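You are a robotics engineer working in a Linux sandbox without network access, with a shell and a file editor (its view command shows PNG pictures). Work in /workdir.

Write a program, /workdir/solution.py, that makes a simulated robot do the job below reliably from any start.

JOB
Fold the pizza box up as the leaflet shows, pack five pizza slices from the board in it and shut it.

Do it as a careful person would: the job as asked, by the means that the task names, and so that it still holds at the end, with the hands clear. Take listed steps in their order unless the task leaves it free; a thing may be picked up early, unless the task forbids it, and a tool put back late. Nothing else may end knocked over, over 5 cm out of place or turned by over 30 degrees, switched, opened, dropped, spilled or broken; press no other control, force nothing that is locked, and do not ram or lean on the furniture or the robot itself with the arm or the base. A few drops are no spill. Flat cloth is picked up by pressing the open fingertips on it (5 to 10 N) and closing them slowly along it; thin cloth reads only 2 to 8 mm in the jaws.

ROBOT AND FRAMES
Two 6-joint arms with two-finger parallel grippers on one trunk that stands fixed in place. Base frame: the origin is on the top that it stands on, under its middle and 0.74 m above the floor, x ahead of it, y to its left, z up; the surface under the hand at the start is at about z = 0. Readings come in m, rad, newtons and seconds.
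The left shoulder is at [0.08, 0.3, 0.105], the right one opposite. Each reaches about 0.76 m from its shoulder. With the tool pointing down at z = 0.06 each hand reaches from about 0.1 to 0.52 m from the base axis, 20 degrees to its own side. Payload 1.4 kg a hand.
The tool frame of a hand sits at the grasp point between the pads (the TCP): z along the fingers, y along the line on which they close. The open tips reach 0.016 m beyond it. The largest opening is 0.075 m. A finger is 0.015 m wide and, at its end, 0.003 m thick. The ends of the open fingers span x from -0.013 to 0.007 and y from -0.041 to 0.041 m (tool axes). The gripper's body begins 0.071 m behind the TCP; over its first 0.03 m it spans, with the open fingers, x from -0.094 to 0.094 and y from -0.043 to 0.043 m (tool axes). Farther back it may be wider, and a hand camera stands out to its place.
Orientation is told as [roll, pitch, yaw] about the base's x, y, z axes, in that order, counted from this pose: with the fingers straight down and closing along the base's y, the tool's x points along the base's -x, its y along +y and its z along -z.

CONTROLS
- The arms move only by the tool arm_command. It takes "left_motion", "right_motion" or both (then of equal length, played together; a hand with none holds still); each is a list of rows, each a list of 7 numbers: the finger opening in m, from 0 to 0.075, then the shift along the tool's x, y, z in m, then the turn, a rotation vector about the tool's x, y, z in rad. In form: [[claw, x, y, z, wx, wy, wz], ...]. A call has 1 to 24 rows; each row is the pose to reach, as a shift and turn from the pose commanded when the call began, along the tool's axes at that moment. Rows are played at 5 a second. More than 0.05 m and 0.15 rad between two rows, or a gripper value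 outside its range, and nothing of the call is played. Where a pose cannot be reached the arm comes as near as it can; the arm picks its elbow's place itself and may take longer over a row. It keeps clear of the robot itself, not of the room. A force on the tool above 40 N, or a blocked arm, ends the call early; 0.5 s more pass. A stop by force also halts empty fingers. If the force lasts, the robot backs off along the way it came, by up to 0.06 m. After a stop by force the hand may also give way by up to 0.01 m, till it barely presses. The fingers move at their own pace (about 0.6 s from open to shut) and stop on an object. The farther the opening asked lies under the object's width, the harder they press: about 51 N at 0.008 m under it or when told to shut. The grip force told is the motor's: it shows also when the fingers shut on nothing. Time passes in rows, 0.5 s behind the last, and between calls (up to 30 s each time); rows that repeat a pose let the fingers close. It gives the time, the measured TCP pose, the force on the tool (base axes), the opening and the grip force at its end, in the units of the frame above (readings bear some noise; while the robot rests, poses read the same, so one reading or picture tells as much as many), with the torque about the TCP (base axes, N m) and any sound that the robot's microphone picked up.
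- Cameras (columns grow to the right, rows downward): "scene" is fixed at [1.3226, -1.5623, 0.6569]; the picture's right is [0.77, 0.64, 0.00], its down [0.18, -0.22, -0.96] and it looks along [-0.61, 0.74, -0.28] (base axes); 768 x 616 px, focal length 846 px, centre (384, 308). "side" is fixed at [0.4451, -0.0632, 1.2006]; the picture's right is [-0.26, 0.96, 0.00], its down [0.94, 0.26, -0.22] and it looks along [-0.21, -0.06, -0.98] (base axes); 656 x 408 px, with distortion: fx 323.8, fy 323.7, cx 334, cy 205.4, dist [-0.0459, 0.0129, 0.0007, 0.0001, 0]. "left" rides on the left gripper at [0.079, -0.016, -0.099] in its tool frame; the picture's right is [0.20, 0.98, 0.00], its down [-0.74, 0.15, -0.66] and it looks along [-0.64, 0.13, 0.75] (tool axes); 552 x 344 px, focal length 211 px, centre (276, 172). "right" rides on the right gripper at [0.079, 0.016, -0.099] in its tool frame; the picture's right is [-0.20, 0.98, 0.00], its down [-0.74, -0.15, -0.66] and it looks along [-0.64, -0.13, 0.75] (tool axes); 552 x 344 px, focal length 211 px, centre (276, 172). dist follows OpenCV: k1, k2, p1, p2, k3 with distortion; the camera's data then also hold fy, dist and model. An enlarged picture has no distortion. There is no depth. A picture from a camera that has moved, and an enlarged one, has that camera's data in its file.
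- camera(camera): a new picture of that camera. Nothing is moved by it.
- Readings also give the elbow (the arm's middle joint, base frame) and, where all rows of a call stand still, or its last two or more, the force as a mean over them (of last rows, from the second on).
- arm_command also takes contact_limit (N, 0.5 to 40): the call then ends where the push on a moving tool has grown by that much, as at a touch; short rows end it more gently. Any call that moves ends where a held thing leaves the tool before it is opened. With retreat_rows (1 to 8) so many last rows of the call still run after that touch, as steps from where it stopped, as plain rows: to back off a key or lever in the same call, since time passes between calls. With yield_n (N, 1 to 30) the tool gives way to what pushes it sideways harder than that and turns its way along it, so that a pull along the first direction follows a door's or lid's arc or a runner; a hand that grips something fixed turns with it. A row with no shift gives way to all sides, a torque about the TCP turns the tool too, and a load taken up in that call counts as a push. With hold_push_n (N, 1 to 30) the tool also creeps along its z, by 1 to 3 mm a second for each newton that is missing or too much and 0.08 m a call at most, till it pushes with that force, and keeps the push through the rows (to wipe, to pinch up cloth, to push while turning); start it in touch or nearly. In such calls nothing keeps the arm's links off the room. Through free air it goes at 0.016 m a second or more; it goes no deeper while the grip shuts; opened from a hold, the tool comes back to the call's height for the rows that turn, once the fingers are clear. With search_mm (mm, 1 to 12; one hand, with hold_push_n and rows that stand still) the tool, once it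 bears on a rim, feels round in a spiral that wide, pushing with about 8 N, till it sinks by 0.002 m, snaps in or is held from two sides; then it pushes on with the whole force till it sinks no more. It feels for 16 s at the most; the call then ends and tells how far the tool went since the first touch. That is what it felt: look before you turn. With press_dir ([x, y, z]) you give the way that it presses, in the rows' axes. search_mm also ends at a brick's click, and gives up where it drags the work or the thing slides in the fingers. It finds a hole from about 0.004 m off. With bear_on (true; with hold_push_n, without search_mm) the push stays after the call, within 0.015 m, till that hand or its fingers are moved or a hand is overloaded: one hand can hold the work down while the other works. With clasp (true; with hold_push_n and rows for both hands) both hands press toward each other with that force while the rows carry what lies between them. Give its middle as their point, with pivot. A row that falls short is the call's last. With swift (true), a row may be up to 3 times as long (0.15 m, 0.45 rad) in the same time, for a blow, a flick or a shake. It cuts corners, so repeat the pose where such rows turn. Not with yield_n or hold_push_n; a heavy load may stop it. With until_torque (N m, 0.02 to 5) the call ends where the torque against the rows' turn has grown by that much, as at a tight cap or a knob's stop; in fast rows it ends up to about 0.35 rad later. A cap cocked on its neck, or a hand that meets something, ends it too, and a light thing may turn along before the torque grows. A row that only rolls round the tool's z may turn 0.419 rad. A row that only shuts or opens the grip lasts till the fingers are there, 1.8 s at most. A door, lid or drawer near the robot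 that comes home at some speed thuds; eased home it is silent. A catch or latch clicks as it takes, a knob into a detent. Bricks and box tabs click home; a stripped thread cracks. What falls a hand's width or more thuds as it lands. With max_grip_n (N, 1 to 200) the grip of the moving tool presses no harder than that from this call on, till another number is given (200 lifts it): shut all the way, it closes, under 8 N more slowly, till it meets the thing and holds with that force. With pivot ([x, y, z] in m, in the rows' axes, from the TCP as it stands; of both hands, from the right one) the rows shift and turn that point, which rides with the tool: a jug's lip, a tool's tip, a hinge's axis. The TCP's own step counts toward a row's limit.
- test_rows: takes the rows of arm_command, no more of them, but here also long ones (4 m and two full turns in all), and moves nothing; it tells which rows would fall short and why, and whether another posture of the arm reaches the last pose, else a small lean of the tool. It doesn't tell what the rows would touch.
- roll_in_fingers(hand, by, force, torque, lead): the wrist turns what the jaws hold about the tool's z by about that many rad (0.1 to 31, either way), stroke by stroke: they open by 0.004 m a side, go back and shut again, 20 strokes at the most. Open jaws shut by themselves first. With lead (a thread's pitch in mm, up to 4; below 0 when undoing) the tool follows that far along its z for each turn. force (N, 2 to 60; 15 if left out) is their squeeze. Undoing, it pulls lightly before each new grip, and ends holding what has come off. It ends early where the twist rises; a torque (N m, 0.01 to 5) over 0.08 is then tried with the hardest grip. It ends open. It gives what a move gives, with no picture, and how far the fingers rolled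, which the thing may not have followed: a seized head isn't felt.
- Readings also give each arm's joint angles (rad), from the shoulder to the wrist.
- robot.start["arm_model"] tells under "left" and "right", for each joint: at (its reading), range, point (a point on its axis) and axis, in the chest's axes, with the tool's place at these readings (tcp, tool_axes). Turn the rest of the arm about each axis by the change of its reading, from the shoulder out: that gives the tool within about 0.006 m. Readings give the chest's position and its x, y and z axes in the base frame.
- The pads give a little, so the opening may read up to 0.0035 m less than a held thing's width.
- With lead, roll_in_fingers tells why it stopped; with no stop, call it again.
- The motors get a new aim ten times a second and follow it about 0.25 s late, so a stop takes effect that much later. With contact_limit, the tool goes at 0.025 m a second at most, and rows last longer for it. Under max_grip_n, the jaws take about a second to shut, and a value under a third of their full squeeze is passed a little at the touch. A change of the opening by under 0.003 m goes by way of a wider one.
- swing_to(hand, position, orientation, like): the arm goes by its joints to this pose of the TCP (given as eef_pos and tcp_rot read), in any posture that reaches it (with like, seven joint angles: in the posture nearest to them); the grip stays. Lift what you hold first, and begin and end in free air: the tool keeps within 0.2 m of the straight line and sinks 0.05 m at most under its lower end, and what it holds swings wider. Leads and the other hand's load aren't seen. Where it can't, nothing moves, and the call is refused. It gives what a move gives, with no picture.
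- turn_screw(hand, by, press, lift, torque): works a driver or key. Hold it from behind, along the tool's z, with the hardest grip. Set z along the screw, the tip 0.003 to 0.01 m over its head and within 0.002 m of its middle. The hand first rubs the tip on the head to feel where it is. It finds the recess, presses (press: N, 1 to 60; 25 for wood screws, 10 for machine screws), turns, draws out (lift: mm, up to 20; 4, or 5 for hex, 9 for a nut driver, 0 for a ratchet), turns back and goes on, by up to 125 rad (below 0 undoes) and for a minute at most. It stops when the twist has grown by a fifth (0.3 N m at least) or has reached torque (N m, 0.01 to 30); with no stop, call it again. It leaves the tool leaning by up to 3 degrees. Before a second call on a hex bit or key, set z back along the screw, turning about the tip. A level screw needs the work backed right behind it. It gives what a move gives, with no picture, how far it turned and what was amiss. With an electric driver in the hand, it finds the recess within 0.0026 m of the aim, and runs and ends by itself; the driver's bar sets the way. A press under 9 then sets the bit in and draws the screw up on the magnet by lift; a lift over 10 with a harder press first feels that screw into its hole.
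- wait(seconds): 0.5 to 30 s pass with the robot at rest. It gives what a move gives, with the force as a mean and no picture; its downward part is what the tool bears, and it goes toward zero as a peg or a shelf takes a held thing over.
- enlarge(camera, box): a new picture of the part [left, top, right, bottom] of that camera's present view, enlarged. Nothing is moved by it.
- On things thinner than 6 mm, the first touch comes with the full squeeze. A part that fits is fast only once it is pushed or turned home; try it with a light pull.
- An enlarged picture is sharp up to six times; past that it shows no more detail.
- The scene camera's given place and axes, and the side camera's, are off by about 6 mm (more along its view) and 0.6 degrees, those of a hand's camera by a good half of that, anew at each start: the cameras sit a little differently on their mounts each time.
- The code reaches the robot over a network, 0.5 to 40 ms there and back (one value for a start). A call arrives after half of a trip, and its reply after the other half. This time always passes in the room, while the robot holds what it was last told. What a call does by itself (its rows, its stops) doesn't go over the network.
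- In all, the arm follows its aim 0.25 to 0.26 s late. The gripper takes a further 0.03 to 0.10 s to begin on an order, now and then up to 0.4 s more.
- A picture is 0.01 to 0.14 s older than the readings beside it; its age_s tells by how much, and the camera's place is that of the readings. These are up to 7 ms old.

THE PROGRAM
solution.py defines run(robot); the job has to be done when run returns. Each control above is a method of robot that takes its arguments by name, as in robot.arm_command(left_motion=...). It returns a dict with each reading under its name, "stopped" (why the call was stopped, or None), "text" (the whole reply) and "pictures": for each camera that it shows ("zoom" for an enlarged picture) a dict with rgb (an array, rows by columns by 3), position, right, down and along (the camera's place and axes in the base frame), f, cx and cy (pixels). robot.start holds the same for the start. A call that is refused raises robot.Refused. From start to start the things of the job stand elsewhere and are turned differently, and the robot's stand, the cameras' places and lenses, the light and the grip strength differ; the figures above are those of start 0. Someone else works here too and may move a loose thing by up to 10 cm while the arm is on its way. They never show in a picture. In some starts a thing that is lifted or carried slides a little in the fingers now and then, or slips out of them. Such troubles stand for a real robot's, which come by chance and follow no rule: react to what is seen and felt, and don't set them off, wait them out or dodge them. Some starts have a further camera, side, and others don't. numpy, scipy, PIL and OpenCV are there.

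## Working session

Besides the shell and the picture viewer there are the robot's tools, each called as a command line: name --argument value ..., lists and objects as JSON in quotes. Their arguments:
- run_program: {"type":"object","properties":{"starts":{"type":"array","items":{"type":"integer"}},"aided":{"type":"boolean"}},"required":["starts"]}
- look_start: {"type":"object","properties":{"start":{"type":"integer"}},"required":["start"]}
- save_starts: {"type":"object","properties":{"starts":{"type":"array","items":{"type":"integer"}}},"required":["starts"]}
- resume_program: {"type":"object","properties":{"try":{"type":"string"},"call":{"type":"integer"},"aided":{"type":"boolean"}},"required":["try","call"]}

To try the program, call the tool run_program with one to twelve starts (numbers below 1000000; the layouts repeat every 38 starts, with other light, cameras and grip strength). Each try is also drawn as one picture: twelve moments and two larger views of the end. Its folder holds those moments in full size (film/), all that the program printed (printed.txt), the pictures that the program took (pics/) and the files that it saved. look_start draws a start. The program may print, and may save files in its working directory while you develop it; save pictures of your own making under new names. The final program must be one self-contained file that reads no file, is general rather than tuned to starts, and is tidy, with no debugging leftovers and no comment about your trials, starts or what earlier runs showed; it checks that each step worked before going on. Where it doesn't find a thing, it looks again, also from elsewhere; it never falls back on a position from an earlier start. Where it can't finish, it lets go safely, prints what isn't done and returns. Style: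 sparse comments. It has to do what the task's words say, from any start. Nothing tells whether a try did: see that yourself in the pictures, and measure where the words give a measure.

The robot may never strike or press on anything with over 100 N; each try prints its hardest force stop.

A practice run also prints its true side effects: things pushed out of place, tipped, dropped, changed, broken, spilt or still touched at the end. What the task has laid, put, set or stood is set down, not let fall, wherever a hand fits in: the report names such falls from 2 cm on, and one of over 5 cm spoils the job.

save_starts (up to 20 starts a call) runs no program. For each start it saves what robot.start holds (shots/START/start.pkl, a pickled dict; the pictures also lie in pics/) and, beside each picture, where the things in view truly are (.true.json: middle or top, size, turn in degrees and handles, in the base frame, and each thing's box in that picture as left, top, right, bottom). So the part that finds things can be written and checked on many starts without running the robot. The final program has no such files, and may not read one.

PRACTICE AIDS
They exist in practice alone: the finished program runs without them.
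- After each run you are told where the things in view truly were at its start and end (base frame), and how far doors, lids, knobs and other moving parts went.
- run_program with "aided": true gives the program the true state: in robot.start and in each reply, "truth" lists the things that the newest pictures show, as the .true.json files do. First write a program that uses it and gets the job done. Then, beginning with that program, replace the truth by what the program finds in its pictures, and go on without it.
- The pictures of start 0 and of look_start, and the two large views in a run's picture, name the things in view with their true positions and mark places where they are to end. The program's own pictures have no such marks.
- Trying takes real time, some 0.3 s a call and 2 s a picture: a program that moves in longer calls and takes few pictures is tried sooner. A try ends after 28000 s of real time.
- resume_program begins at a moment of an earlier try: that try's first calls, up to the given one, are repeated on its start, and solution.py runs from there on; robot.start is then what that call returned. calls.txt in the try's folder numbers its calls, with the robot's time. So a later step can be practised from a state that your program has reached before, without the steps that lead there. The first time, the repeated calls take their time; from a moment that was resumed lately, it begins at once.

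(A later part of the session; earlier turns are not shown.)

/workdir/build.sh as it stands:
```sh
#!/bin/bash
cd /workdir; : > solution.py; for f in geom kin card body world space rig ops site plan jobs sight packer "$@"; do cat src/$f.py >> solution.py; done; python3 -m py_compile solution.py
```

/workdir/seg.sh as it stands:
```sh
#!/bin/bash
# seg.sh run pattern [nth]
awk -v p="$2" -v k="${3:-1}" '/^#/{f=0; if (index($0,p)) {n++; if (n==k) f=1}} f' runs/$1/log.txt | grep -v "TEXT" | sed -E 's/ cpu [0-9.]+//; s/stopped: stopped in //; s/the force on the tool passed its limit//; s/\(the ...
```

```bash
cd /workdir; ls -ld --time-style=full-iso runs/057_* runs/056* | cut -c30-; uptime; python3 brief.py 057 30 | tail -32 | cut -c1-260; grep -n "lock" runs/057_start33/log.txt | cut -c1-220 | head -20
```

```text
 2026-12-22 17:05:37.212649318 +0000 runs/057_start29
 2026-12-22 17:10:46.328664096 +0000 runs/057_start30
 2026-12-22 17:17:13.400682600 +0000 runs/057_start33
 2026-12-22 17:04:56.556647375 +0000 runs/057_start35
 17:21:25 up  5:49,  0 users,  load average: 0.07, 0.09, 0.21
== start30 
74 pry side+ r:  | 90 pry side+ r: side+56>29 | 102 pry side+ r: side+11 | 116 pry side+ r: side+87>42 | 128 press side+ r: side+140>81 | 144 drag side+89 | 180 pry side- l: SNAG(out of reach) side+81 | 205 pry side- l: SNAG(out of reach) | 212 drag side+89 | 
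199:# ('drag', 'box') for ('lock', 'front') call 303 t=567 cpu 130
201:# ('drag', 'box') for ('lock', 'front') call 303 t=567 cpu 139
205:# ('drag', 'box') for ('lock', 'front') call 307 t=596 cpu 152
211:# ('lock', 'front') right cost 0.7 call 314 t=620 cpu 165
255:# ('lock', 'front') right cost 0.2 call 371 t=753 cpu 180
287:# ('drag', 'box') for ('lock', 'front') call 410 t=844 cpu 189
293:# ('lock', 'front') right cost 0.8 call 418 t=868 cpu 202
321:# ('lock', 'front') right cost 0.8 call 459 t=969 cpu 216
361:# ('lock', 'front') right cost 0.2 call 509 t=1094 cpu 246
395:# ('drag', 'box') for ('lock', 'front') call 553 t=1200 cpu 261
401:# ('lock', 'front') right cost 1.2 call 561 t=1222 cpu 271
414:# ('lock', 'front') right cost 0.2 call 586 t=1265 cpu 287
443:# ('drag', 'box') for ('lock', 'front') call 628 t=1365 cpu 300
449:# ('lock', 'front') right cost 1.1 call 636 t=1389 cpu 310
481:STUCK the step "lock front" did not succeedls: cannot access 'runs/056*': No such file or directory
```

```bash
cd /workdir && ./seg.sh 057_start33 "# ('lock" 1 | cut -c1-250 | head -60
```

```text
# ('lock', 'front') right cost 0.7 call 314 t=620
  hold l tip=-49,-87,2 w=0 e=0,0,0 F=-1,3,18 g=39 box=355,-285,2 -148 t0 side-=82
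   check 1 moved 1,-1,0 err 6,-1,-0
  r tip=212,69,34 w=56 e=0,1,-1 F=1,0,1 g=0 
  r tip=81,73,78 w=56 e=2,-4,0 F=-2,-1,-0 g=0 box=359,-286,2 -147 t0 ear+=88 ear-=88 front=84 inner=5 rim=45 side+=80
  r tip=64,73,60 w=56 e=1,-2,-0 F=-4,-1,8 g=0 ear+=99 ear-=99 front=92 inner=26 rim=49
  r tip=63,73,48 w=56 e=1,-2,-0 F=-2,-1,11 g=0 inner=44 rim=52 side+=84 side-=84
  r tip=55,73,23 w=38 e=1,-2,-0 F=-3,-2,7 g=4 ear+=93 ear-=93 inner=74 rim=61 side+=86 side-=86
   row 5 (right hand): the held thing left the tool; the commanded pose is now the measured one
  r tip=62,72,16 w=29 e=1,-2,-0 F=1,0,1 g=3 ear+=90 ear-=90 front=89 inner=93
  r tip=69,72,14 w=9 e=1,-2,1 F=-1,-2,9 g=50 box=360,-285,2 -147 t0 front=90 inner=113 rim=67 side+=88 side-=88
  r tip=69,67,13 w=9 e=2,-1,-1 F=-2,1,7 g=50 box=364,-283,3 -151 t1 inner=118 rim=61
  r tip=68,76,5 w=9 e=-0,-2,-0 F=-2,1,1 g=11 box=365,-288,2 -149 t1 
  r tip=72,74,9 w=8 e=-0,-1,-0 F=-3,2,0 g=50 box=361,-289,4 -149 t1 inner=120 rim=59
  r tip=68,76,1 w=9 e=-0,-2,-1 F=-4,2,6 g=20 box=370,-288,2 -152 t0 
  r tip=70,75,9 w=9 e=-1,-1,-1 F=2,-0,-2 g=44 box=364,-287,6 -151 t2 
  r tip=68,74,10 w=9 e=0,-2,-0 F=-0,-0,-1 g=30 box=364,-285,6 -149 t2 
  r tip=71,73,10 w=8 e=-0,-1,-0 F=1,-1,-0 g=42 box=360,-285,4 -149 t1 
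  r tip=62,79,1 w=9 e=-0,-3,-2 F=0,0,20 g=27 box=376,-285,3 -152 t1 back=-2 inner=114 rim=66
  r tip=72,74,8 w=8 e=-1,-1,-1 F=1,1,-3 g=50 box=360,-283,5 -150 t1 back=0 inner=120 rim=60
  r tip=67,80,2 w=9 e=-1,-2,-1 F=-1,1,0 g=19 box=366,-284,2 -150 t0 
  r tip=69,79,8 w=9 e=-1,-2,-1 F=-1,0,-3 g=43 box=364,-287,5 -150 t2 
  r tip=66,79,1 w=9 e=-1,-2,-2 F=-2,1,5 g=44 box=370,-284,2 -152 t1 
  r tip=70,78,7 w=9 e=-1,-2,-2 F=-1,1,-3 g=50 box=365,-284,5 -152 t1 
   row 9 (right hand):  at 40 N 
SNAG the card does not yield
   study riscsi front:51/1.00 side+:82/1.00 ear+:95/0.34 side-:81/1.00 ear-:102/0.15
   study riscsiri front:50/1.00 side+:82/1.00 ear+:84/0.46 side-:81/1.00 ear-:102/0.12
   study riscsiriri front:50/1.00 side+:82/1.00 ear+:84/0.46 side-:81/1.00 ear-:102/0.13
   study scsiririle front:50/1.00 side+:82/1.00 ear+:94/0.39 side-:82/1.00 ear-:81/0.47
   look 386,-287,-145 err 5,0,0 -> ear+=94 ear-=81 front=50 inner=60 rim=47 WRONG ear+:94~84
```

```bash
cd /workdir && grep -n "^# \|SNAG\|   to \|path" runs/057_start30/log.txt | tail -42 | sed 's/path.*free/free/' | cut -c1-130; sed -n '255,266p;293,303p;361,371p' runs/057_start33/log.txt | cut -c1-130; grep -n "PLACES = " -A1 src/ops.py
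```

```text
327:# ('drag', 'box') for ('pry', 'flap') call 478 t=940 cpu 188
328:   to r  309,-94,300
329:   free 3,-21,265,2,1000 table -297,127 -45 696,876
333:# ('pry', 'flap') right cost 0.0 call 485 t=959 cpu 192
342:# ('pry', 'flap') right cost 0.0 call 497 t=977 cpu 192
351:# ('press', 'flap') left cost 0.3 call 508 t=989 cpu 193
358:# ('trim', 'flap') left cost 0.3 call 520 t=1016 cpu 194
365:# ('drag', 'box') for ('raise', 'lid') call 530 t=1031 cpu 195
366:SNAG no place for the box
367:# ('drag', 'box') for ('raise', 'lid') call 530 t=1031 cpu 202
368:SNAG no place for the box
371:# ('drag', 'box') for ('raise', 'lid') call 533 t=1051 cpu 210
372:SNAG no place for the box
373:# ('drag', 'box') for ('raise', 'lid') call 533 t=1051 cpu 219
374:SNAG no place for the box
375:# ('drag', 'box') for ('raise', 'lid') call 533 t=1051 cpu 230
376:   to r  228,-165,231
377:   free 24,-31,210,-11,1000 table -297,127 -45 696,876
381:# ('drag', 'box') for ('raise', 'lid') call 541 t=1089 cpu 235
382:   to r  239,-104,116
383:   free 14,-7,174,-8,1000 table -297,127 -45 696,876
387:# ('raise', 'lid') right cost 1.2 call 550 t=1113 cpu 241
397:# ('pack0', 'slice') left cost 1.1 call 575 t=1160 cpu 246
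403:# ('drag', 'box') for ('pack1', 'slice') call 588 t=1190 cpu 246
404:   to l  304,65,428
405:   free 6,29,184,10,1000 table -297,127 -45 696,876
409:# ('pack1', 'slice') left cost 1.0 call 595 t=1207 cpu 250
416:# ('pack2', 'slice') left cost 0.0 call 619 t=1252 cpu 252
419:SNAG stopped in row 4 (left hand): the held thing left the tool; the commanded pose is now the measured one
423:# ('pack2', 'slice') left cost 0.4 call 636 t=1274 cpu 253
430:# ('pack3', 'slice') left cost 0.0 call 659 t=1312 cpu 255
436:SNAG no better place for the slice
437:# ('drag', 'box') for ('pack4', 'slice') call 670 t=1331 cpu 255
438:SNAG no place for the box
439:# ('drag', 'box') for ('pack4', 'slice') call 670 t=1331 cpu 259
440:SNAG no place for the box
443:# ('drag', 'box') for ('pack4', 'slice') call 674 t=1347 cpu 264
444:SNAG no place for the box
445:# ('drag', 'box') for ('pack4', 'slice') call 674 t=1347 cpu 267
446:SNAG no place for the box
447:# ('drag', 'box') for ('pack4', 'slice') call 674 t=1347 cpu 271
448:SNAG no place for the box
# ('lock', 'front') right cost 0.2 call 371 t=753 cpu 180
   check 1 moved -1,-3,0 err 3,-2,0
  r tip=150,32,50 w=46 e=0,1,-1 F=0,1,0 g=0 
  r tip=58,31,53 w=46 e=1,-1,1 F=-4,-1,-0 g=1 ear+=90 ear-=90 front=88 inner=69
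  r tip=48,38,30 w=40 e=2,-3,0 F=-1,-3,22 g=2 box=389,-287,1 -142 t0 ear+=92 ear-=92 front=91 inner=96 rim=28
  r tip=52,38,22 w=35 e=3,-4,-0 F=1,-2,23 g=10 inner=104 rim=34 side+=84 side-=84
  r tip=62,37,19 w=15 e=2,-3,1 F=1,-3,21 g=40 ear+=90 ear-=90 inner=116 rim=51 side+=87 side-=87
  r tip=71,37,14 w=8 e=1,-2,-0 F=-2,1,9 g=50 box=387,-295,2 -146 t0 heel-=86 inner=119 rim=60
  r tip=70,39,5 w=9 e=-0,-2,-0 F=-4,1,1 g=12 box=389,-295,2 -146 t0 
  r tip=69,39,8 w=9 e=-0,-2,-0 F=4,-2,-1 g=50 inner=121 rim=58
  r tip=68,44,1 w=10 e=-1,-2,-0 F=-2,-1,6 g=17 box=393,-298,2 -146 t0 inner=118
  r tip=70,42,7 w=9 e=-1,-1,-0 F=-2,2,-2 g=41 box=391,-298,2 -146 t0 inner=121
# ('lock', 'front') right cost 0.8 call 418 t=868 cpu 202
  hold l tip=-30,-86,2 w=0 e=0,0,0 F=-1,3,17 g=39 box=346,-290,2 -149 t0 ear-=84 side-=82
   check 1 moved -1,-3,0 err 3,-2,0
  r tip=150,69,50 w=46 e=0,1,-0 F=0,1,2 g=0 
  r tip=57,69,53 w=46 e=1,-1,1 F=-3,0,-1 g=1 box=349,-290,2 -148 t0 ear+=88 ear-=88 front=84 inner=70
  r tip=45,75,27 w=39 e=2,-4,-1 F=-0,-0,12 g=1 box=357,-290,2 -145 t0 front=88 inner=96 side-=84
  r tip=48,76,18 w=33 e=2,-5,-1 F=1,1,11 g=10 inner=105 rim=40 side+=85
  r tip=60,74,16 w=9 e=2,-4,2 F=5,-2,17 g=49 ear+=90 ear-=90 front=91 inner=122 rim=58 side+=88 side-=88
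  r tip=74,67,13 w=8 e=1,-1,-0 F=-2,-1,5 g=47 box=347,-297,2 -150 t0 inner=119 rim=60
  r tip=71,72,6 w=9 e=0,-1,0 F=-2,1,0 g=12 box=349,-297,2 -148 t0 
  r tip=73,71,8 w=8 e=0,-1,-0 F=-1,2,-0 g=50 box=348,-297,2 -149 t0 
# ('lock', 'front') right cost 0.2 call 509 t=1094 cpu 246
  hold l tip=-47,-87,-0 w=0 e=-0,-0,0 F=-0,1,20 g=38 box=351,-307,2 -149 t0 ear-=84 side-=82
   check 1 moved -1,-3,0 err 3,-1,-0
  r tip=150,33,49 w=46 e=0,1,-0 F=0,-1,2 g=0 
  r tip=58,31,52 w=46 e=1,-1,0 F=-6,-1,2 g=1 box=352,-307,2 -149 t0 ear+=90 ear-=90 front=88
  r tip=48,38,30 w=39 e=2,-3,0 F=-1,-3,22 g=3 box=359,-307,1 -146 t0 ear+=92 ear-=92 front=91 inner=96 rim=28
  r tip=52,37,21 w=35 e=2,-4,-0 F=2,-1,22 g=8 inner=104 rim=35 side+=84 side-=84
  r tip=62,36,18 w=15 e=2,-4,1 F=2,-3,21 g=34 box=359,-307,2 -146 t0 ear+=90 ear-=90 inner=116 rim=52 side+=87 side-=87
  r tip=71,37,14 w=9 e=0,-1,-1 F=-2,-1,7 g=48 box=357,-316,2 -151 t0 inner=119 rim=60
   stopped: stopped in row 9 (right hand): the held thing left the tool; the commanded pose is now the measured one
   TEXT stopped in row 9 (right hand): the held thing left the tool; the commanded pose is now the measured one
5:PLACES = {'side': (0, -0.04, 0.04), 'wing': (-0.215, -0.235, -0.195), 'flap': (0, -0.04, 0.04, -0.08, 0.08),
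6-          'inner': (0, -0.035, 0.035, -0.07, 0.07)}
```

```bash
cd /workdir && ./build.sh && cp -r src old/src_058 && grep -c "hook\|truth\|open(" solution.py
```

```text
0
```

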